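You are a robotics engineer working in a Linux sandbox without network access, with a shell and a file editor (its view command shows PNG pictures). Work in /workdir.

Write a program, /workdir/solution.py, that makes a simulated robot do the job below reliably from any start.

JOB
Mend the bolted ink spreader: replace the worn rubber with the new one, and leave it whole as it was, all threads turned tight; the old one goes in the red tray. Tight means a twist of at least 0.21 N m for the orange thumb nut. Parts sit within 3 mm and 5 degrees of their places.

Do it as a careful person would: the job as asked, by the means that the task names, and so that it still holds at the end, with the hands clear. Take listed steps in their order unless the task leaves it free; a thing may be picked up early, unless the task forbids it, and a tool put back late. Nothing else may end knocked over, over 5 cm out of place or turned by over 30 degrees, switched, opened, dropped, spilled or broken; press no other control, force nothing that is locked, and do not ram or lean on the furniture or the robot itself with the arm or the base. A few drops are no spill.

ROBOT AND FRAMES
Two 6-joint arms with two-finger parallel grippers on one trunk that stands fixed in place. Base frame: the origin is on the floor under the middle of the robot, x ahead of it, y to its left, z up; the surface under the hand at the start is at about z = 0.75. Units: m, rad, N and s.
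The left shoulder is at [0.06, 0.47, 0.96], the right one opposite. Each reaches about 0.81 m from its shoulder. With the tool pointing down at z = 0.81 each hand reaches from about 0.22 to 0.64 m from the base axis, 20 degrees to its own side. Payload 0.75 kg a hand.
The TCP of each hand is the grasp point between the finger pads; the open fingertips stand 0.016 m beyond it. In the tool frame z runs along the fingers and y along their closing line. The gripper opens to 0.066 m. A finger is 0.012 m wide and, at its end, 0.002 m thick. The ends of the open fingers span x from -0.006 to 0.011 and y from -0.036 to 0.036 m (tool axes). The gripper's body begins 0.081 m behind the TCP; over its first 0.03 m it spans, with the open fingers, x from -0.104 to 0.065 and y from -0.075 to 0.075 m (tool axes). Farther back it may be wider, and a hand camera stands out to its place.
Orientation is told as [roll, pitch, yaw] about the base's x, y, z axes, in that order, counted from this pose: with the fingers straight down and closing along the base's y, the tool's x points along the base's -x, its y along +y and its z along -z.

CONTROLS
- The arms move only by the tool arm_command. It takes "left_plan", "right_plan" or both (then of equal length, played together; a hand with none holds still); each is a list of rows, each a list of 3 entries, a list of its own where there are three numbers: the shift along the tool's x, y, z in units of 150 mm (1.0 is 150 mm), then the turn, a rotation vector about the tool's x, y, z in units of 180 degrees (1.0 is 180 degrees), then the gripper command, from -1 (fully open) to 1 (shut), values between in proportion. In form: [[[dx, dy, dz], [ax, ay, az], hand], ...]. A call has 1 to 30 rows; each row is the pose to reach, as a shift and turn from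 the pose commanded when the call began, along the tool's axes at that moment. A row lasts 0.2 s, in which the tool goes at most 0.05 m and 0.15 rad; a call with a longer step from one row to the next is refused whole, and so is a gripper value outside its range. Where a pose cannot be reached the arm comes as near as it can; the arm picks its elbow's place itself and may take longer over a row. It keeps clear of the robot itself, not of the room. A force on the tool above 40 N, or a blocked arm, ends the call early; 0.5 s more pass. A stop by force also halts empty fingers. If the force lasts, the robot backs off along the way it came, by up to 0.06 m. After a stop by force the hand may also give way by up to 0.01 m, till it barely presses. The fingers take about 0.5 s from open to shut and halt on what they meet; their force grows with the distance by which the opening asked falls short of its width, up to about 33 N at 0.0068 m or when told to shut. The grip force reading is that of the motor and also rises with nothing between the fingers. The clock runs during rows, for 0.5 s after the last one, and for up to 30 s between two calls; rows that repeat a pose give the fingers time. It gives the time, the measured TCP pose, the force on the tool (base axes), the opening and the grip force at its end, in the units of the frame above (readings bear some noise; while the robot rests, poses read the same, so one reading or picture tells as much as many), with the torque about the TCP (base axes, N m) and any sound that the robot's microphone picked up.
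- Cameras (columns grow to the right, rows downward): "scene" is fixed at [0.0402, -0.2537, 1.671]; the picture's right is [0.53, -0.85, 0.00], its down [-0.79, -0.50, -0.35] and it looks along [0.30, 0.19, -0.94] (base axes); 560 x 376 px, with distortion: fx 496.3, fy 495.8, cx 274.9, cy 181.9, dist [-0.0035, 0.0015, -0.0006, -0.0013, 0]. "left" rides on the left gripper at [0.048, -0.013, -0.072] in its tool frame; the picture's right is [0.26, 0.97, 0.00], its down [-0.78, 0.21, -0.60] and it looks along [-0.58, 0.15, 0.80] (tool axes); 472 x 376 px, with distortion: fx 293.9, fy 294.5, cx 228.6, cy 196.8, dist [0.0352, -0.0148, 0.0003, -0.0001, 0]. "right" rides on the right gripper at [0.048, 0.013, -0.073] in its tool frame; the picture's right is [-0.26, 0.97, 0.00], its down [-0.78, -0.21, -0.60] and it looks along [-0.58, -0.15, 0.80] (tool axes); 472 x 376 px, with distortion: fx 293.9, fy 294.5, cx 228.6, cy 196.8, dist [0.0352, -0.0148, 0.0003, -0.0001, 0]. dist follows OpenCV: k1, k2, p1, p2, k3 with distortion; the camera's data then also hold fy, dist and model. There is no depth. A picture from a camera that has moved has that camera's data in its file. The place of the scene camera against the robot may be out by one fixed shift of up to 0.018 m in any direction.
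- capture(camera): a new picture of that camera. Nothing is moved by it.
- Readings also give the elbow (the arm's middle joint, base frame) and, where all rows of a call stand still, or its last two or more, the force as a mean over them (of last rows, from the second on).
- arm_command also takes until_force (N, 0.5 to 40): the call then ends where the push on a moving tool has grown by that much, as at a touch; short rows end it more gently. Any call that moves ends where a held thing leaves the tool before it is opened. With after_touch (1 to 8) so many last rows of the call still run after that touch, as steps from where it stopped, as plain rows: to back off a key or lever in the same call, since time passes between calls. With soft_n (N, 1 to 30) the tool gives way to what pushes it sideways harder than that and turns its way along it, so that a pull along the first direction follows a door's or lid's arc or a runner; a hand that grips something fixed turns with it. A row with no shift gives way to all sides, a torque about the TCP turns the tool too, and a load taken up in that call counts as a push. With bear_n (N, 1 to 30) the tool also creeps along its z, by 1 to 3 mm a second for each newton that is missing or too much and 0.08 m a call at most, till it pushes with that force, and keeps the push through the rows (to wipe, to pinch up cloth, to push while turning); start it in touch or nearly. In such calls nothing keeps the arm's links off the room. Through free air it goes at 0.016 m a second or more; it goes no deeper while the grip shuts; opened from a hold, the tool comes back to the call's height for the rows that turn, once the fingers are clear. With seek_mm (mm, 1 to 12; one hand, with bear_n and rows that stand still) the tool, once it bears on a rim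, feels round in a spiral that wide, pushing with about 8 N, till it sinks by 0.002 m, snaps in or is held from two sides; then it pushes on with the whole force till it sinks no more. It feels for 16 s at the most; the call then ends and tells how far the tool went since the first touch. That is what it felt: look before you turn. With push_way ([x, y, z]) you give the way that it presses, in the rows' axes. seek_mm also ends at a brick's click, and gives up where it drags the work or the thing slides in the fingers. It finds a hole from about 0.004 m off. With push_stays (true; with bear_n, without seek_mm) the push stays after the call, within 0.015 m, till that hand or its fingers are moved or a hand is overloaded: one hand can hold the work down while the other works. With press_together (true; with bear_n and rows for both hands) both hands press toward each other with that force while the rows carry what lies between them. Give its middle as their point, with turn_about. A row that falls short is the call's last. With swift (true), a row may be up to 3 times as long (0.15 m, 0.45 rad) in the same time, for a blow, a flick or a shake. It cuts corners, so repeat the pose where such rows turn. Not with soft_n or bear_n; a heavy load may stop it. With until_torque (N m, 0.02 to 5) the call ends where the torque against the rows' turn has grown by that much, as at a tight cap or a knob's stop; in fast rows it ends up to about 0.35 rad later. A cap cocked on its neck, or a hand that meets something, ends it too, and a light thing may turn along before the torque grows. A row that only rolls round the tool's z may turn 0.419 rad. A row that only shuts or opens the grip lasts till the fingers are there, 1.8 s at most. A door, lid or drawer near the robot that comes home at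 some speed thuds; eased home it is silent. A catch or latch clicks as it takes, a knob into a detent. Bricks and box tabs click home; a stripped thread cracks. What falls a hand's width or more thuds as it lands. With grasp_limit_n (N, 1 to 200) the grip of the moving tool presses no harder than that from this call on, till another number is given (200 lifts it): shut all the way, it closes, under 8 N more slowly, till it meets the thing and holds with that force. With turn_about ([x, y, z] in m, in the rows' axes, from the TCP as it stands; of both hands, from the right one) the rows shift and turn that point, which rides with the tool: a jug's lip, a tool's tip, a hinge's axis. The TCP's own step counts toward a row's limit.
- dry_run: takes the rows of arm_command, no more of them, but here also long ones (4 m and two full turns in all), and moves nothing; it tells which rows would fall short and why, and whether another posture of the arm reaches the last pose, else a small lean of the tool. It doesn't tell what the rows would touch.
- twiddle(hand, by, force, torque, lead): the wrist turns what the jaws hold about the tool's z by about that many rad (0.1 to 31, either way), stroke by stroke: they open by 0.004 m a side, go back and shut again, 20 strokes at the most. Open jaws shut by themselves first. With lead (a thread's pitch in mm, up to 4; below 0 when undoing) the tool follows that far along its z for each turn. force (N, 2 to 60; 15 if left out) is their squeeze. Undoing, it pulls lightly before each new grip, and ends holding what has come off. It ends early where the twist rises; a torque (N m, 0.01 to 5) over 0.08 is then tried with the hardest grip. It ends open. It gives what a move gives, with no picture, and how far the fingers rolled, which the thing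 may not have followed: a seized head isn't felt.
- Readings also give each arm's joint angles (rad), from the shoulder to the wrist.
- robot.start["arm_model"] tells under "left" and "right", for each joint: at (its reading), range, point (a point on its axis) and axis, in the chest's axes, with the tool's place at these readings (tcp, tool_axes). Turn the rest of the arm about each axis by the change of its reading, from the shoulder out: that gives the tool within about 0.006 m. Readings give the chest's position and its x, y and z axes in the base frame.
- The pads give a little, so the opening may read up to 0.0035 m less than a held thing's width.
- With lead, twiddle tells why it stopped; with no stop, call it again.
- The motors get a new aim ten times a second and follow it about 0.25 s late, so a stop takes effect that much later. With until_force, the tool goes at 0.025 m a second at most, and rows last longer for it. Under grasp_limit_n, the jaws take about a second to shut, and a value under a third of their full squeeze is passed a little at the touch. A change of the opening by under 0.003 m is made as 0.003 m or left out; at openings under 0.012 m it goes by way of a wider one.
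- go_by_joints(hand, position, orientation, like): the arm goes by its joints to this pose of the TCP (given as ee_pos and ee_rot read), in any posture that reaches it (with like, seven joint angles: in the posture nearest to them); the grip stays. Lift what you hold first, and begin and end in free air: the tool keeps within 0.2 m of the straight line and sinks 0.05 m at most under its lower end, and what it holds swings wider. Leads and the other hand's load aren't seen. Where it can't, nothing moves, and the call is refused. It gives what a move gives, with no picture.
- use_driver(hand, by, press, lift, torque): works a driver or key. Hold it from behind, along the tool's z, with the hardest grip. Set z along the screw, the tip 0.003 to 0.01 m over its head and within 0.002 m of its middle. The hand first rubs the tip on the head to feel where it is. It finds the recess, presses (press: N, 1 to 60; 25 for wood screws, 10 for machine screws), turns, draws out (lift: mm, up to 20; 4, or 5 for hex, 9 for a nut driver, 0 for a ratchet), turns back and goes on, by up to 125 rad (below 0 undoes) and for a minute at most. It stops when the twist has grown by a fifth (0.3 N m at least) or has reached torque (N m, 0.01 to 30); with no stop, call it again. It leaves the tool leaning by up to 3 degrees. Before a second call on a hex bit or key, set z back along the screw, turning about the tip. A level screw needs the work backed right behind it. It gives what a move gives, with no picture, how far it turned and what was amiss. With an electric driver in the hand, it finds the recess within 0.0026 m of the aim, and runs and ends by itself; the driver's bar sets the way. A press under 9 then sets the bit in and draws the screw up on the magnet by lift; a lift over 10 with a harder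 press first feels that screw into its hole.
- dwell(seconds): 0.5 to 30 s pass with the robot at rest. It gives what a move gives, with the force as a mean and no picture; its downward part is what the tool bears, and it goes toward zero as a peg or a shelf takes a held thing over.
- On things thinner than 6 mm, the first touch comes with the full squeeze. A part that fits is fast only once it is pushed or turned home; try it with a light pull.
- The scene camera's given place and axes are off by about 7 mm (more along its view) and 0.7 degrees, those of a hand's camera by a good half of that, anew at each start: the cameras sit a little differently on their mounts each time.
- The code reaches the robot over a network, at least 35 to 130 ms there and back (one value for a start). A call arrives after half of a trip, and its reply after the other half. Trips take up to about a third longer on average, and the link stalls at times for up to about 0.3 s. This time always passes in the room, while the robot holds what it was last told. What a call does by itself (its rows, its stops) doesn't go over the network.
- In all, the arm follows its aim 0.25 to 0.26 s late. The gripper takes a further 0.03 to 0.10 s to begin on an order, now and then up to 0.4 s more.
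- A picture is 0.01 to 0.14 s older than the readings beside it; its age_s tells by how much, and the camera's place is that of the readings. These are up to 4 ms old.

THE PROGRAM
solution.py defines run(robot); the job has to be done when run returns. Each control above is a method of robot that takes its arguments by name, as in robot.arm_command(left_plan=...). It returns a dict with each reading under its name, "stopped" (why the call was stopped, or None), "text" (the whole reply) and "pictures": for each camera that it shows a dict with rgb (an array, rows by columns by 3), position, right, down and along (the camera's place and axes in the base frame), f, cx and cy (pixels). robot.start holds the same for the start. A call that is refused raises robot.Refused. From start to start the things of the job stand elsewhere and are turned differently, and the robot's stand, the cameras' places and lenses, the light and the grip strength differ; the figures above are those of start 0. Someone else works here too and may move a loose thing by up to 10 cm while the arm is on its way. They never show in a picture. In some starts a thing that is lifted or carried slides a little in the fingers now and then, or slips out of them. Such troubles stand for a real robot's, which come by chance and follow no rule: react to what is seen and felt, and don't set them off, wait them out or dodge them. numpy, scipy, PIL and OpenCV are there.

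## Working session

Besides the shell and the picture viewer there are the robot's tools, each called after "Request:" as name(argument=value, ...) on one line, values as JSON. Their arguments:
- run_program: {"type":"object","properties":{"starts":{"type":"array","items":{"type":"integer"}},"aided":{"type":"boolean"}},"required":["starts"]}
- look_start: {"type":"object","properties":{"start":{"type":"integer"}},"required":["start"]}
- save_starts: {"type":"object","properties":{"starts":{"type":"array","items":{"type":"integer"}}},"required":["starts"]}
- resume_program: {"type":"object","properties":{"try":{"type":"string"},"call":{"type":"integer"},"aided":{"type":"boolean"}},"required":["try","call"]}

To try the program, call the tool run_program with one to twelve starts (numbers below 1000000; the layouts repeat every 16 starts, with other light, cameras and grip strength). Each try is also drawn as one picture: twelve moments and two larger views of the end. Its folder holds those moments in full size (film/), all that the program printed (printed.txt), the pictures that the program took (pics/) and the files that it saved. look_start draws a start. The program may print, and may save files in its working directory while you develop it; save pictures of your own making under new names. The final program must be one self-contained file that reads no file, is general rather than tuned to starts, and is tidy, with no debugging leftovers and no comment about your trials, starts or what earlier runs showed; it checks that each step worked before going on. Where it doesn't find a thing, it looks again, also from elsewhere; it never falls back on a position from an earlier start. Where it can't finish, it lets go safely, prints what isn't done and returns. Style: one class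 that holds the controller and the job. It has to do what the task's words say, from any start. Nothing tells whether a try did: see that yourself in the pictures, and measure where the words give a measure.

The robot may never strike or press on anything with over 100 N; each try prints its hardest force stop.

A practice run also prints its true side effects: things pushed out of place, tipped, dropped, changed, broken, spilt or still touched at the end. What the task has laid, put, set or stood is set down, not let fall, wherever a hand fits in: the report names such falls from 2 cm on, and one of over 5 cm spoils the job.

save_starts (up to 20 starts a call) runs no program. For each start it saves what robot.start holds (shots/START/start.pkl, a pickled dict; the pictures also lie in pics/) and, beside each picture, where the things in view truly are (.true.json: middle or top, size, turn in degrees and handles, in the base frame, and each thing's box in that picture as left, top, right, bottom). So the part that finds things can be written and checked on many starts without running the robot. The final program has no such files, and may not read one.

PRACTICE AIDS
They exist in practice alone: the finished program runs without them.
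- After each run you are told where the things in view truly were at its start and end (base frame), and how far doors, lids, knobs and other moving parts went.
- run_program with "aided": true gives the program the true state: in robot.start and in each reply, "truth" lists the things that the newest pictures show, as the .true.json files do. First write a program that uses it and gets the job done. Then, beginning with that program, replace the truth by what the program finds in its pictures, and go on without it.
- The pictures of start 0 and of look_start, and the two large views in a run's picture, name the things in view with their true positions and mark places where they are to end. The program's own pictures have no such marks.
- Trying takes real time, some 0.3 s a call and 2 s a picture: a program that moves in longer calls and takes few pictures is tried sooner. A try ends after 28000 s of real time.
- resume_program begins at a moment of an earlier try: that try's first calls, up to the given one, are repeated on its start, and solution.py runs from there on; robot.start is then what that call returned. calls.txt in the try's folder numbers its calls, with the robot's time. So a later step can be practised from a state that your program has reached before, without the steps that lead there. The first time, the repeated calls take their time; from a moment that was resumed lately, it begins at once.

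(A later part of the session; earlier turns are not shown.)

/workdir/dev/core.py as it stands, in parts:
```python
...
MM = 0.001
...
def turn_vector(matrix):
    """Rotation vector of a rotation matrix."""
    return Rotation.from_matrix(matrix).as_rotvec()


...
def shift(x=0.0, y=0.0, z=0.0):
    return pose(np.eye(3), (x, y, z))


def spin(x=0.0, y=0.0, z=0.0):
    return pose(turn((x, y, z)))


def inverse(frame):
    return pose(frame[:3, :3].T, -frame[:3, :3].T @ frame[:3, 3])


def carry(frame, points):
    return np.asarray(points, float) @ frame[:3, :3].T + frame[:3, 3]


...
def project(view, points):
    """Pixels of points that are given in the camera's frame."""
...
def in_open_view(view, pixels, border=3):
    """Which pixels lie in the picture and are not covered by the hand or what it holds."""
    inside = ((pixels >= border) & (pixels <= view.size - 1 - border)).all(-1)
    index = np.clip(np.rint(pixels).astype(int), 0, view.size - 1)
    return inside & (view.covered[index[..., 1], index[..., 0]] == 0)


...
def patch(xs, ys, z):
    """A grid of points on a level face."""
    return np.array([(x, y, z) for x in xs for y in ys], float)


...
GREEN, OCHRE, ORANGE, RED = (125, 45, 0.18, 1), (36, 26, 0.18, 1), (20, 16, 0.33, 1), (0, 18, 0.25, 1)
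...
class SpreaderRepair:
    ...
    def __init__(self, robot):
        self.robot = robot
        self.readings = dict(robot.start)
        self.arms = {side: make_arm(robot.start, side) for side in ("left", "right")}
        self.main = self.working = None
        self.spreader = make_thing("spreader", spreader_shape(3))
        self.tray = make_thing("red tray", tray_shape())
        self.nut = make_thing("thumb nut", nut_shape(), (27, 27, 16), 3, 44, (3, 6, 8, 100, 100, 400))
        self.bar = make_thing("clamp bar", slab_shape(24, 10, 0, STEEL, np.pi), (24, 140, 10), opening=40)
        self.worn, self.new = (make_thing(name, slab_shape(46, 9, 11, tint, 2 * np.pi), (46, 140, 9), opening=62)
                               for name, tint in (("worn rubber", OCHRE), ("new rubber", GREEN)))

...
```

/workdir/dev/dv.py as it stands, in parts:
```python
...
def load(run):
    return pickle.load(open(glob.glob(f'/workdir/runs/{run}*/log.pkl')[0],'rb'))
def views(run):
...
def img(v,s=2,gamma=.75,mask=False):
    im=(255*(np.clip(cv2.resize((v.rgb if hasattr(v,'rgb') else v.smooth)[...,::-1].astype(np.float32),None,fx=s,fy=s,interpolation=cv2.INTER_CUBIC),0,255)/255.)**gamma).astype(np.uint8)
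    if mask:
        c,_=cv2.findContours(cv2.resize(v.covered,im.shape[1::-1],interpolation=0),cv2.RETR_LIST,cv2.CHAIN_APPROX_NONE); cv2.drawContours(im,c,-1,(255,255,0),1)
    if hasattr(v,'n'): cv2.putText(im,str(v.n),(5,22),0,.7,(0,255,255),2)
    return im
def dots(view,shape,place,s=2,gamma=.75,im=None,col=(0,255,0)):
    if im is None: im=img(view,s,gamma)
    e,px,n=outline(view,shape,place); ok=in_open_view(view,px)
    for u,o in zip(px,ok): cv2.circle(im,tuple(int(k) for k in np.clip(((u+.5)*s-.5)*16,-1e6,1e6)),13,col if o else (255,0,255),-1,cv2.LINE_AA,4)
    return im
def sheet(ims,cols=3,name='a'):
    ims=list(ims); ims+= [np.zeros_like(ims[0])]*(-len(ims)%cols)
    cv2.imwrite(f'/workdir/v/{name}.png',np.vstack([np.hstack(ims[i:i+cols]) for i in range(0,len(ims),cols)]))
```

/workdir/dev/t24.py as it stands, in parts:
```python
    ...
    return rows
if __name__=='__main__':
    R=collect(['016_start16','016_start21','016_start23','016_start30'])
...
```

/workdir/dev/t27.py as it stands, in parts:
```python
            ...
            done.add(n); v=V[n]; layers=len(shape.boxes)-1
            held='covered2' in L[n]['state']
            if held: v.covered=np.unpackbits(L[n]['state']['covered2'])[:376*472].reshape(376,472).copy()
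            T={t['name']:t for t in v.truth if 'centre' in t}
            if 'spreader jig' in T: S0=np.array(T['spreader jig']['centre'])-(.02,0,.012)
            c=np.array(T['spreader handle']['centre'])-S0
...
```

View /workdir/v/a.png

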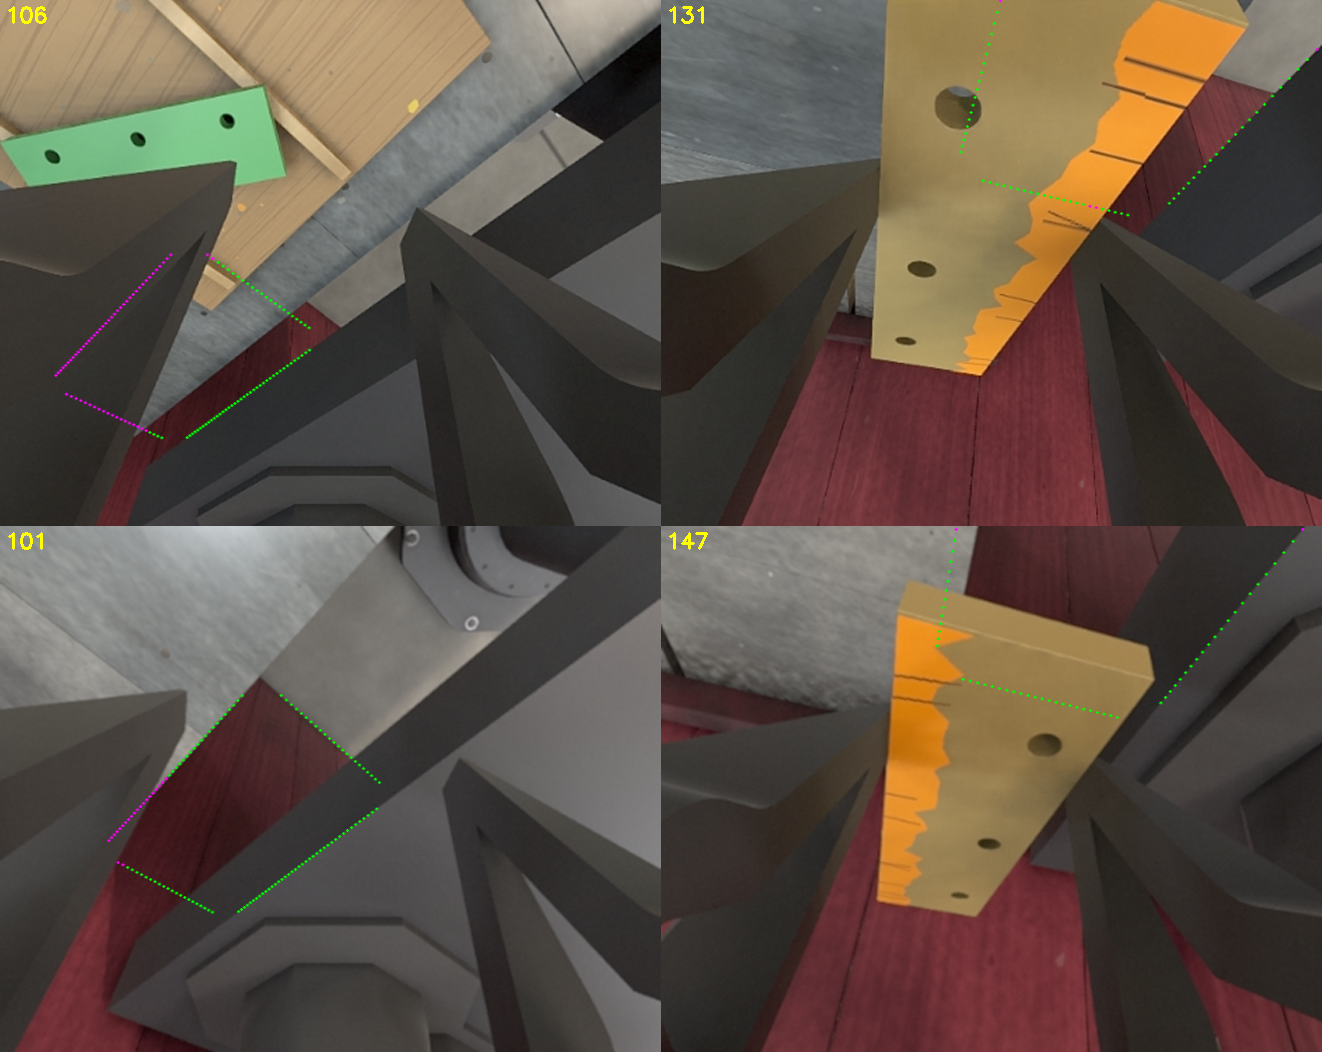

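View /workdir/runs/017_start29/film.png

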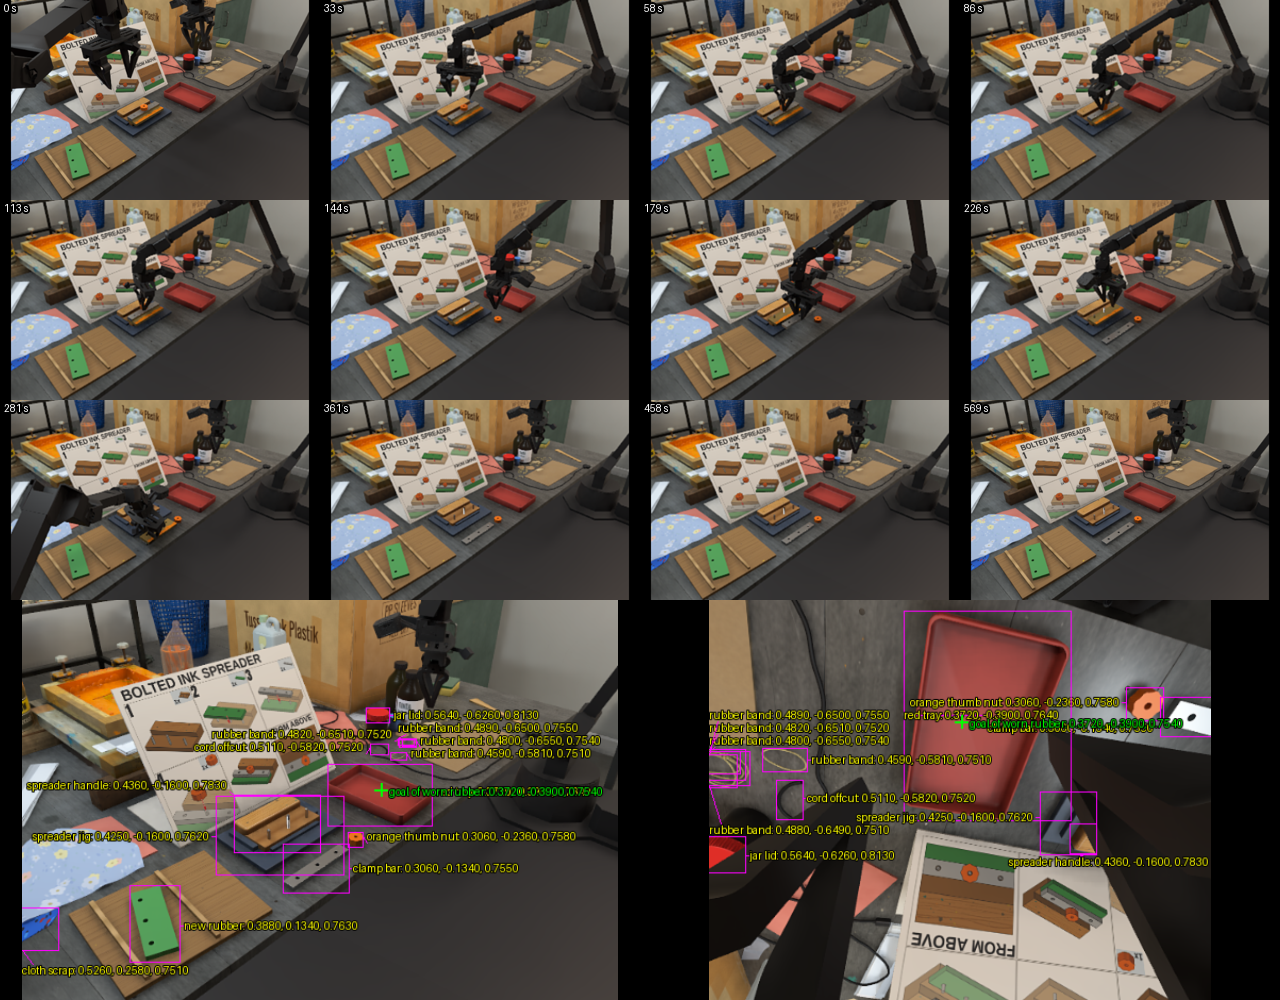

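```bash
cd /workdir/dev && cat > t29.py <<'E'
from dv import *
L=load('017_start29')
for n,c,k,r in L:
    if n in (148,149,151,157,158,159,160,165,167,168,176,177) and c!='capture':
        print(n,len(k['left_plan']),r['left_ee_pos'],r['left_ee_rot'],r['left_joint angles'],r['left_elbow'],r['left_contact_force'],r['left_torque'])
        print('    ',' / '.join(l for l in r['text'].split('\n') if l and not l.startswith(('left_', 'right_', 'chest', 'clock')))[:600])
# closest approach to own shoulder in all runs
for run in sorted(glob.glob('/workdir/runs/01[67]*')):
    L=load(run.split('/')[-1]); o=[]
    for s,sg in (('left',1),('right',-1)):
        d=[(np.hypot(r[s+'_ee_pos'][0]-.06,r[s+'_ee_pos'][1]-.47*sg),r[s+'_ee_pos'][2]) for n,c,k,r in L if s+'_ee_pos' in r]
        o.append(min(d))
    print(run[-12:],np.round(o,3).tolist())
E
python3 t29.py; ls ../runs/017_start29/film
```

```text
148 10 [0.2099, 0.4016, 0.8439] [0.05, -0.414, 1.402] [0.794, -0.108, 0.0, 2.597, -0.363, 0.977, 2.459] [0.079, 0.4511, 1.265] [3.6, 3.0, 3.6] [0.04, 0.19, -0.03]
     left joints allow a turn about the tool's z of: [5.411, -0.524]
149 7 [0.2103, 0.4004, 0.8425] [0.049, -0.41, 1.4] [0.796, -0.105, 0.0, 2.597, -0.365, 0.97, 2.461] [0.08, 0.45, 1.2649] [3.8, 3.2, 8.5] [-0.04, 0.32, 0.0]
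     left hand out of reach, approached as far as the arm can: row 1 (row 1: the arm would meet the robot's body; short by 0.014 m and 0.017 rad) / left joints allow a turn about the tool's z of: [5.411, -0.524]
151 20 [0.2102, 0.4003, 0.8423] [0.049, -0.41, 1.4] [0.796, -0.103, 0.0, 2.597, -0.365, 0.97, 2.463] [0.08, 0.45, 1.2649] [5.3, 2.6, 8.8] [-0.02, 0.27, 0.0]
     left hand out of reach, approached as far as the arm can: row 1 (row 1: the arm would meet the robot's body; short by 0.007 m and 0.017 rad) / left joints allow a turn about the tool's z of: [5.411, -0.524]
157 23 [0.2306, 0.4531, 0.897] [-0.04, -0.019, -2.759] [0.129, -0.443, 0.0, 2.578, -0.03, 1.044, -2.616] [-0.014, 0.4799, 1.256] [2.1, 0.2, -1.5] [-0.04, -0.04, 0.01]
     left joints allow a turn about the tool's z of: [0.349, -5.585]
159 11 [0.229, 0.5491, 0.8971] [-0.018, -0.042, -2.211] [-0.442, -0.379, 0.0, 2.529, 0.005, 1.037, -2.656] [0.0097, 0.446, 1.261] [-0.5, -3.2, -1.1] [0.23, -0.21, 0.09]
     left joints allow a turn about the tool's z of: [0.349, -5.585] / stops so far: 1, the hardest at 46 N / stopped in row 8 (left hand): the force on the tool passed its limit at 46 N (the readings are from after the stop); the commanded pose is now the measured one
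160 3 [0.2286, 0.5492, 0.897] [-0.019, -0.042, -2.215] [-0.442, -0.379, 0.0, 2.529, 0.003, 1.037, -2.66] [0.0097, 0.446, 1.261] [0.3, -1.3, 0.1] [0.29, -0.17, 0.08]
     left joints allow a turn about the tool's z of: [0.349, -5.585] / stops so far: 1, the hardest at 46 N
165 27 [0.2664, 0.405, 0.9266] [-0.021, -0.047, 2.48] [0.337, -0.339, 0.0, 2.382, -0.038, 1.134, 2.831] [0.0191, 0.4841, 1.263] [0.1, 0.5, -1.2] [0.04, 0.08, 0.01]
     left joints allow a turn about the tool's z of: [5.76, -0.175] / stops so far: 1, the hardest at 46 N
167 27 [0.2531, 0.4913, 0.9284] [0.039, 0.021, 0.459] [-0.082, -0.424, 0.0, 2.443, -0.03, 1.157, 0.387] [-0.009, 0.4641, 1.258] [-0.5, -0.2, 0.2] [0.01, 0.02, -0.04]
     left joints allow a turn about the tool's z of: [3.316, -2.618] / stops so far: 1, the hardest at 46 N
168 27 [0.2434, 0.5564, 0.9257] [-0.058, -0.019, -1.304] [-0.447, -0.37, 0.0, 2.412, 0.009, 1.159, -1.756] [0.012, 0.4471, 1.2611] [1.6, -1.6, 1.0] [0.13, 0.16, 0.04]
     left joints allow a turn about the tool's z of: [1.222, -4.712] / stops so far: 2, the hardest at 47 N / stopped in row 25 (left hand): the force on the tool passed its limit at 47 N (the readings are from after the stop); the commanded pose is now the measured one
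176 27 [0.2516, 0.5122, 0.9268] [0.042, 0.021, 0.601] [-0.187, -0.414, 0.0, 2.44, -0.033, 1.152, 0.428] [-0.005, 0.458, 1.259] [1.9, 1.7, -1.3] [0.02, -0.09, 0.04]
     left joints allow a turn about the tool's z of: [3.491, -2.618] / stops so far: 2, the hardest at 47 N
177 27 [0.2474, 0.5365, 0.9269] [-0.012, 0.045, -0.031] [-0.335, -0.396, 0.0, 2.428, -0.005, 1.155, -0.365] [0.0029, 0.4501, 1.2601] [0.3, -0.4, -1.3] [0.05, -0.02, -0.04]
     left joints allow a turn about the tool's z of: [2.618, -3.316] / stops so far: 3, the hardest at 47 N / stopped in row 10 (left hand): the force on the tool passed its limit at 40 N (the readings are from after the stop); the commanded pose is now the measured one
/016_start16 [[0.235, 0.993], [0.241, 0.989]]
/016_start21 [[0.247, 0.986], [0.234, 0.99]]
/016_start23 [[0.241, 0.99], [0.245, 0.993]]
/016_start30 [[0.242, 0.987], [0.241, 0.99]]
/017_start17 [[0.242, 0.987], [0.24, 0.99]]
/017_start18 [[0.239, 0.98], [0.241, 0.989]]
/017_start19 [[0.241, 0.988], [0.234, 0.988]]
/017_start20 [[0.248, 0.989], [0.223, 0.978]]
/017_start22 [[0.184, 0.774], [0.244, 0.988]]
/017_start24 [[0.235, 0.989], [0.245, 0.991]]
/017_start25 [[0.236, 0.982], [0.241, 0.991]]
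/017_start26 [[0.229, 0.99], [0.243, 0.989]]
/017_start27 [[0.232, 0.99], [0.221, 0.984]]
/017_start28 [[0.236, 0.988], [0.242, 0.989]]
/017_start29 [[0.162, 0.894], [0.242, 0.99]]
/017_start31 [[0.246, 0.989], [0.237, 0.993]]
00_0s.png
01_33s.png
02_58s.png
03_86s.png
04_113s.png
05_144s.png
06_179s.png
07_226s.png
08_281s.png
09_361s.png
10_458s.png
11_569s.png
```

```bash
cd /workdir/dev && cat > t30.py <<'E'
from dv import *
ims=[]
for run,ns in (('017_start18',[99,121]),('017_start19',[98,100,111,138])):
    V=views(run); F=pickle.load(open(f'/workdir/runs/{run}/fits.pkl','rb'))
    for n,shape,frame,doubt,f in F:
        if f and n==0 and shape.tint in (RED,) and f[1]>.8: print(run,shape.tint,f[0][:3,3]*1e3,np.degrees(turn_vector(f[0][:3,:3])),np.round(f[1:],2))
    for n in ns:
        f=[x for x in F if x[0]==n and x[1].tint==RED and x[4]]
        ims.append(dots(V[n],f[0][1],inverse(V[n].camera)@f[0][4][0],s=1.4) if f else img(V[n],1.4))
sheet(ims,3,'a')
E
python3 t30.py
```

```text
017_start18 (0, 18, 0.25, 1) [  11.71 -231.05  -12.01] [ 0.13 -2.52  6.34] [1.   0.65 1.  ]
017_start18 (0, 18, 0.25, 1) [  11.67 -231.03  -11.96] [ 0.21 -2.61  6.38] [1.   0.65 1.  ]
017_start18 (0, 18, 0.25, 1) [  15.64 -234.23  -19.78] [-0.05 -2.18  6.17] [0.99 0.66 1.  ]
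017_start18 (0, 18, 0.25, 1) [  12.16 -234.29  -12.37] [ 0.   -2.86  6.23] [0.99 0.65 1.  ]
017_start18 (0, 18, 0.25, 1) [  13.78 -225.67  -22.6 ] [10.08 -2.75  6.78] [0.91 0.59 1.  ]
017_start18 (0, 18, 0.25, 1) [  12.84 -225.12  -20.66] [10.89 -2.44  6.66] [0.9  0.59 1.  ]
017_start19 (0, 18, 0.25, 1) [  -4.04 -165.28   -2.73] [-1.04 -0.55  7.31] [0.99 0.74 1.  ]
017_start19 (0, 18, 0.25, 1) [  -3.88 -165.39   -3.  ] [-1.2  -0.42  7.24] [0.99 0.74 1.  ]
017_start19 (0, 18, 0.25, 1) [  -3.94 -165.32   -2.84] [-1.13 -0.35  7.21] [0.99 0.74 1.  ]
017_start19 (0, 18, 0.25, 1) [  -4.52 -164.9    -1.81] [-0.58 -0.68  7.38] [0.99 0.74 1.  ]
017_start19 (0, 18, 0.25, 1) [  -4.23 -165.12   -2.34] [-0.86 -0.52  7.3 ] [0.99 0.74 1.  ]
017_start19 (0, 18, 0.25, 1) [  -4.26 -165.12   -2.32] [-0.82 -0.68  7.38] [0.99 0.74 1.  ]
```

View /workdir/v/a.png

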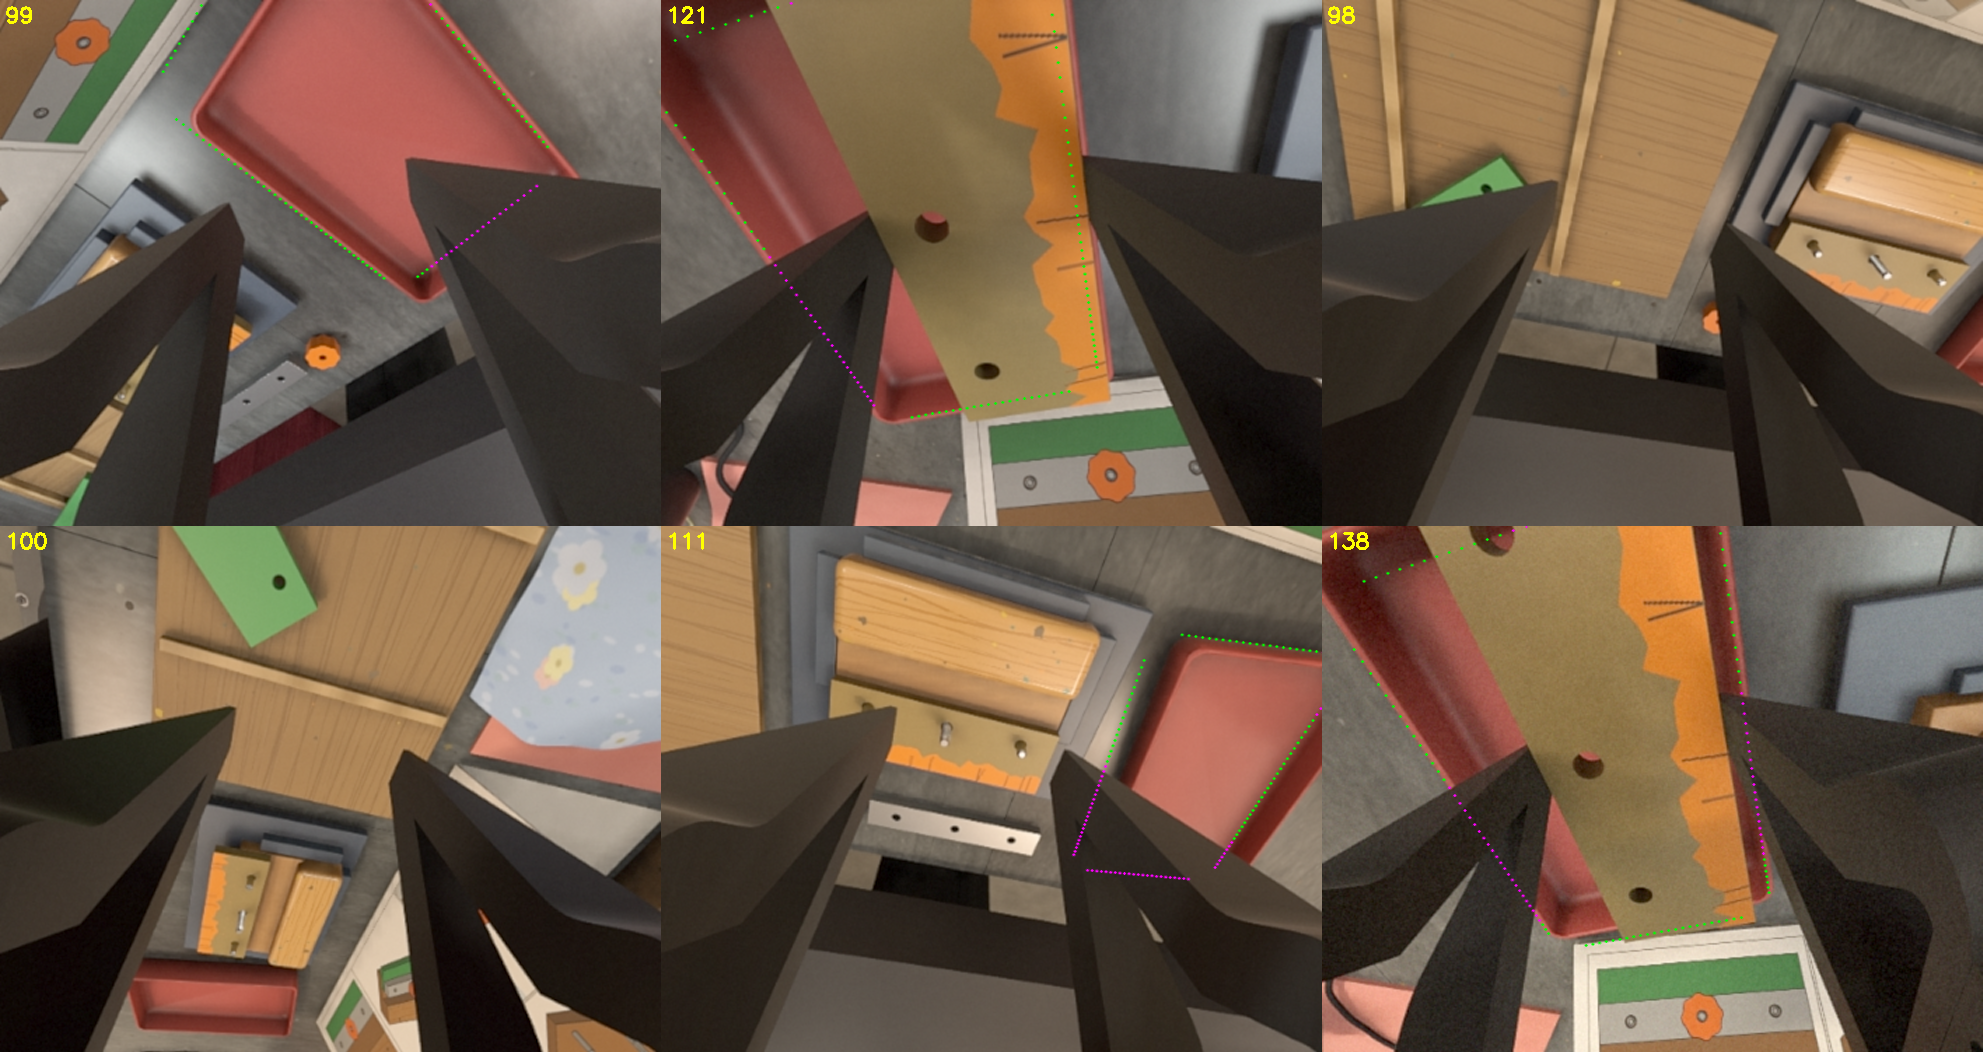

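Request:
save_starts(starts=[16,17,18,19,20,21,22,23,24,25,26,27,28,29,30,31,32,33,34,35])

```text
shots/16: start.pkl, pics/000_scene.true.json, pics/000_right.true.json, pics/000_left.true.json
shots/17: start.pkl, pics/000_scene.true.json, pics/000_right.true.json, pics/000_left.true.json
shots/18: start.pkl, pics/000_scene.true.json, pics/000_right.true.json, pics/000_left.true.json
shots/19: start.pkl, pics/000_scene.true.json, pics/000_right.true.json, pics/000_left.true.json
shots/20: start.pkl, pics/000_scene.true.json, pics/000_right.true.json, pics/000_left.true.json
shots/21: start.pkl, pics/000_scene.true.json, pics/000_right.true.json, pics/000_left.true.json
shots/22: start.pkl, pics/000_scene.true.json, pics/000_right.true.json, pics/000_left.true.json
shots/23: start.pkl, pics/000_scene.true.json, pics/000_right.true.json, pics/000_left.true.json
shots/24: start.pkl, pics/000_scene.true.json, pics/000_right.true.json, pics/000_left.true.json
shots/25: start.pkl, pics/000_scene.true.json, pics/000_right.true.json, pics/000_left.true.json
shots/26: start.pkl, pics/000_scene.true.json, pics/000_right.true.json, pics/000_left.true.json
shots/27: start.pkl, pics/000_scene.true.json, pics/000_right.true.json, pics/000_left.true.json
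shots/28: start.pkl, pics/000_scene.true.json, pics/000_right.true.json, pics/000_left.true.json
shots/29: start.pkl, pics/000_scene.true.json, pics/000_right.true.json, pics/000_left.true.json
shots/30: start.pkl, pics/000_scene.true.json, pics/000_right.true.json, pics/000_left.true.json
shots/31: start.pkl, pics/000_scene.true.json, pics/000_right.true.json, pics/000_left.true.json
shots/32: start.pkl, pics/000_scene.true.json, pics/000_right.true.json, pics/000_left.true.json
shots/33: start.pkl, pics/000_scene.true.json, pics/000_right.true.json, pics/000_left.true.json
shots/34: start.pkl, pics/000_scene.true.json, pics/000_right.true.json, pics/000_left.true.json
shots/35: start.pkl, pics/000_scene.true.json, pics/000_right.true.json, pics/000_left.true.json
```

Request:
save_starts(starts=[36,37,38,39,40,41,42,43,44,45,46,47,48,49,50,51,52,53,54,55])

```text
shots/36: start.pkl, pics/000_scene.true.json, pics/000_right.true.json, pics/000_left.true.json
shots/37: start.pkl, pics/000_scene.true.json, pics/000_right.true.json, pics/000_left.true.json
shots/38: start.pkl, pics/000_scene.true.json, pics/000_right.true.json, pics/000_left.true.json
shots/39: start.pkl, pics/000_scene.true.json, pics/000_right.true.json, pics/000_left.true.json
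shots/40: start.pkl, pics/000_scene.true.json, pics/000_right.true.json, pics/000_left.true.json
shots/41: start.pkl, pics/000_scene.true.json, pics/000_right.true.json, pics/000_left.true.json
shots/42: start.pkl, pics/000_scene.true.json, pics/000_right.true.json, pics/000_left.true.json
shots/43: start.pkl, pics/000_scene.true.json, pics/000_right.true.json, pics/000_left.true.json
shots/44: start.pkl, pics/000_scene.true.json, pics/000_right.true.json, pics/000_left.true.json
shots/45: start.pkl, pics/000_scene.true.json, pics/000_right.true.json, pics/000_left.true.json
shots/46: start.pkl, pics/000_scene.true.json, pics/000_right.true.json, pics/000_left.true.json
shots/47: start.pkl, pics/000_scene.true.json, pics/000_right.true.json, pics/000_left.true.json
shots/48: start.pkl, pics/000_scene.true.json, pics/000_right.true.json, pics/000_left.true.json
shots/49: start.pkl, pics/000_scene.true.json, pics/000_right.true.json, pics/000_left.true.json
shots/50: start.pkl, pics/000_scene.true.json, pics/000_right.true.json, pics/000_left.true.json
shots/51: start.pkl, pics/000_scene.true.json, pics/000_right.true.json, pics/000_left.true.json
shots/52: start.pkl, pics/000_scene.true.json, pics/000_right.true.json, pics/000_left.true.json
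shots/53: start.pkl, pics/000_scene.true.json, pics/000_right.true.json, pics/000_left.true.json
shots/54: start.pkl, pics/000_scene.true.json, pics/000_right.true.json, pics/000_left.true.json
shots/55: start.pkl, pics/000_scene.true.json, pics/000_right.true.json, pics/000_left.true.json
```

Request:
save_starts(starts=[56,57,58,59,60,61,62,63,64,65,66,67,68,69,70,71,72,73,74,75])

```text
shots/56: start.pkl, pics/000_scene.true.json, pics/000_right.true.json, pics/000_left.true.json
shots/57: start.pkl, pics/000_scene.true.json, pics/000_right.true.json, pics/000_left.true.json
shots/58: start.pkl, pics/000_scene.true.json, pics/000_right.true.json, pics/000_left.true.json
shots/59: start.pkl, pics/000_scene.true.json, pics/000_right.true.json, pics/000_left.true.json
shots/60: start.pkl, pics/000_scene.true.json, pics/000_right.true.json, pics/000_left.true.json
shots/61: start.pkl, pics/000_scene.true.json, pics/000_right.true.json, pics/000_left.true.json
shots/62: start.pkl, pics/000_scene.true.json, pics/000_right.true.json, pics/000_left.true.json
shots/63: start.pkl, pics/000_scene.true.json, pics/000_right.true.json, pics/000_left.true.json
shots/64: start.pkl, pics/000_scene.true.json, pics/000_right.true.json, pics/000_left.true.json
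shots/65: start.pkl, pics/000_scene.true.json, pics/000_right.true.json, pics/000_left.true.json
shots/66: start.pkl, pics/000_scene.true.json, pics/000_right.true.json, pics/000_left.true.json
shots/67: start.pkl, pics/000_scene.true.json, pics/000_right.true.json, pics/000_left.true.json
shots/68: start.pkl, pics/000_scene.true.json, pics/000_right.true.json, pics/000_left.true.json
shots/69: start.pkl, pics/000_scene.true.json, pics/000_right.true.json, pics/000_left.true.json
shots/70: start.pkl, pics/000_scene.true.json, pics/000_right.true.json, pics/000_left.true.json
shots/71: start.pkl, pics/000_scene.true.json, pics/000_right.true.json, pics/000_left.true.json
shots/72: start.pkl, pics/000_scene.true.json, pics/000_right.true.json, pics/000_left.true.json
shots/73: start.pkl, pics/000_scene.true.json, pics/000_right.true.json, pics/000_left.true.json
shots/74: start.pkl, pics/000_scene.true.json, pics/000_right.true.json, pics/000_left.true.json
shots/75: start.pkl, pics/000_scene.true.json, pics/000_right.true.json, pics/000_left.true.json
```

```bash
cd /workdir/dev && cat > t31.py <<'E'
from dv import *
def truth_frames(run):
    L=load(run); out={}; S0=None; T={}
    for n,c,k,r in L:
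        for t in r.get('truth') or []:
            if 'centre' in t: T[t['name']]=t
        if 'spreader jig' in T: S0=np.array(T['spreader jig']['centre'])-(.02,0,.012)
        out[n]=dict(T)
    return out,S0
if __name__=='__main__':
  for run in sorted(glob.glob('/workdir/runs/01[67]*')):
    run=run.split('/')[-1]; V=views(run); TT,S0=truth_frames(run); last=TT[max(TT)]
    t=last['red tray']; 
    if run.endswith('16'): print(t)
    c=np.array(t['centre'])-S0; F=shift(c[0],c[1],0)@spin(z=np.radians(t['yaw']+90) if 'yaw' in t else np.radians(t['turn']+90))
    H=[];G=[]
    for n,v in V.items():
        if n<17: continue
        hsv=cv2.cvtColor(np.clip(v.smooth,0,255)/np.float32(255),cv2.COLOR_RGB2HSV)
        P=carry(inverse(v.camera)@F,np.vstack([patch(np.linspace(-80,80,9),(-52,52),25),patch((-86,86),np.linspace(-40,40,5),25)])*MM); px=project(v,P); ok=in_open_view(v,px)&(P[:,2]>.03)
        if ok.sum()>10 and 'covered2' not in [l for l in load(run) if l[0]==n][0][3]['state'] if False else ok.sum()>10:
            s=hsv[px[ok,1].round().astype(int),px[ok,0].round().astype(int)]; s[:,0]=(s[:,0]+180)%360-180; s=s[(abs(s[:,0])<20)&(s[:,1]>.2)]
            if len(s)>8: H.append(np.median(s,0))
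        P=carry(inverse(v.camera),patch(np.linspace(-260,-170,8),np.linspace(-500,500,40),0)*MM); px=project(v,P); ok=in_open_view(v,px)&(P[:,2]>.03)
        s=hsv[px[ok,1].round().astype(int),px[ok,0].round().astype(int)]; s[:,0]=(s[:,0]+180)%360-180; s=s[(abs(s[:,0])<18)&(s[:,1]>.3)]
        if len(s)>8: G.append(np.median(s,0))
    H=np.array(H);G=np.array(G)
    print(run[-2:],'tray',*( [H.min(0),H.max(0)] if len(H) else []),'floor',*([G.min(0),G.max(0)] if len(G) else []))
E
python3 t31.py
```

```text
{'name': 'red tray', 'centre': [0.395, -0.35, 0.764], 'size': [0.12, 0.19, 0.028], 'yaw': -100.0, 'tilt': 0, 'foot_top_z': [0.75, 0.778]}
16 tray [6.26 0.66 0.29] [10.71  0.81  0.42] floor
21 tray [4.06 0.63 0.22] [5.23 0.76 0.44] floor [-1.01  0.81  0.06] [0.03 0.82 0.07]
23 tray [4.25 0.6  0.3 ] [7.04 0.72 0.43] floor [-5.48  0.75  0.09] [-3.81  0.79  0.12]
30 tray [3.65 0.52 0.3 ] [6.71 0.77 0.54] floor [-1.37  0.81  0.07] [-0.49  0.82  0.07]
17 tray [4.5  0.63 0.29] [5.64 0.79 0.45] floor [-4.94  0.52  0.04] [13.43  0.75  0.19]
18 tray [3.97 0.63 0.34] [6.41 0.75 0.56] floor [-3.69  0.67  0.11] [-2.4   0.76  0.17]
19 tray [5.89 0.54 0.3 ] [8.91 0.77 0.59] floor [-1.36  0.7   0.09] [1.07 0.81 0.21]
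20 tray [4.99 0.64 0.32] [5.84 0.77 0.55] floor [-3.66  0.71  0.12] [-1.46  0.76  0.19]
22 tray [0.79 0.41 0.36] [4.75 0.71 0.52] floor [-4.85  0.54  0.11] [-2.6   0.74  0.22]
24 tray [2.31 0.58 0.33] [8.95 0.74 0.44] floor [-7.13  0.72  0.08] [-5.52  0.8   0.17]
25 tray [4.07 0.64 0.28] [6.76 0.76 0.4 ] floor [-3.58  0.73  0.06] [-1.21  0.84  0.16]
26 tray [4.99 0.6  0.31] [8.13 0.76 0.54] floor [-2.72  0.82  0.08] [-2.72  0.82  0.08]
27 tray [5.07 0.61 0.32] [8.1  0.8  0.49] floor [-0.97  0.83  0.07] [-0.97  0.83  0.07]
28 tray [4.9  0.61 0.3 ] [6.06 0.74 0.46] floor [-1.03  0.67  0.08] [-0.68  0.81  0.23]
29 tray [2.96 0.53 0.49] [4.42 0.63 0.55] floor [-2.64  0.68  0.08] [-2.39  0.81  0.23]
31 tray [5.32 0.66 0.23] [8.04 0.77 0.49] floor [0.73 0.71 0.3 ] [0.73 0.71 0.3 ]
```

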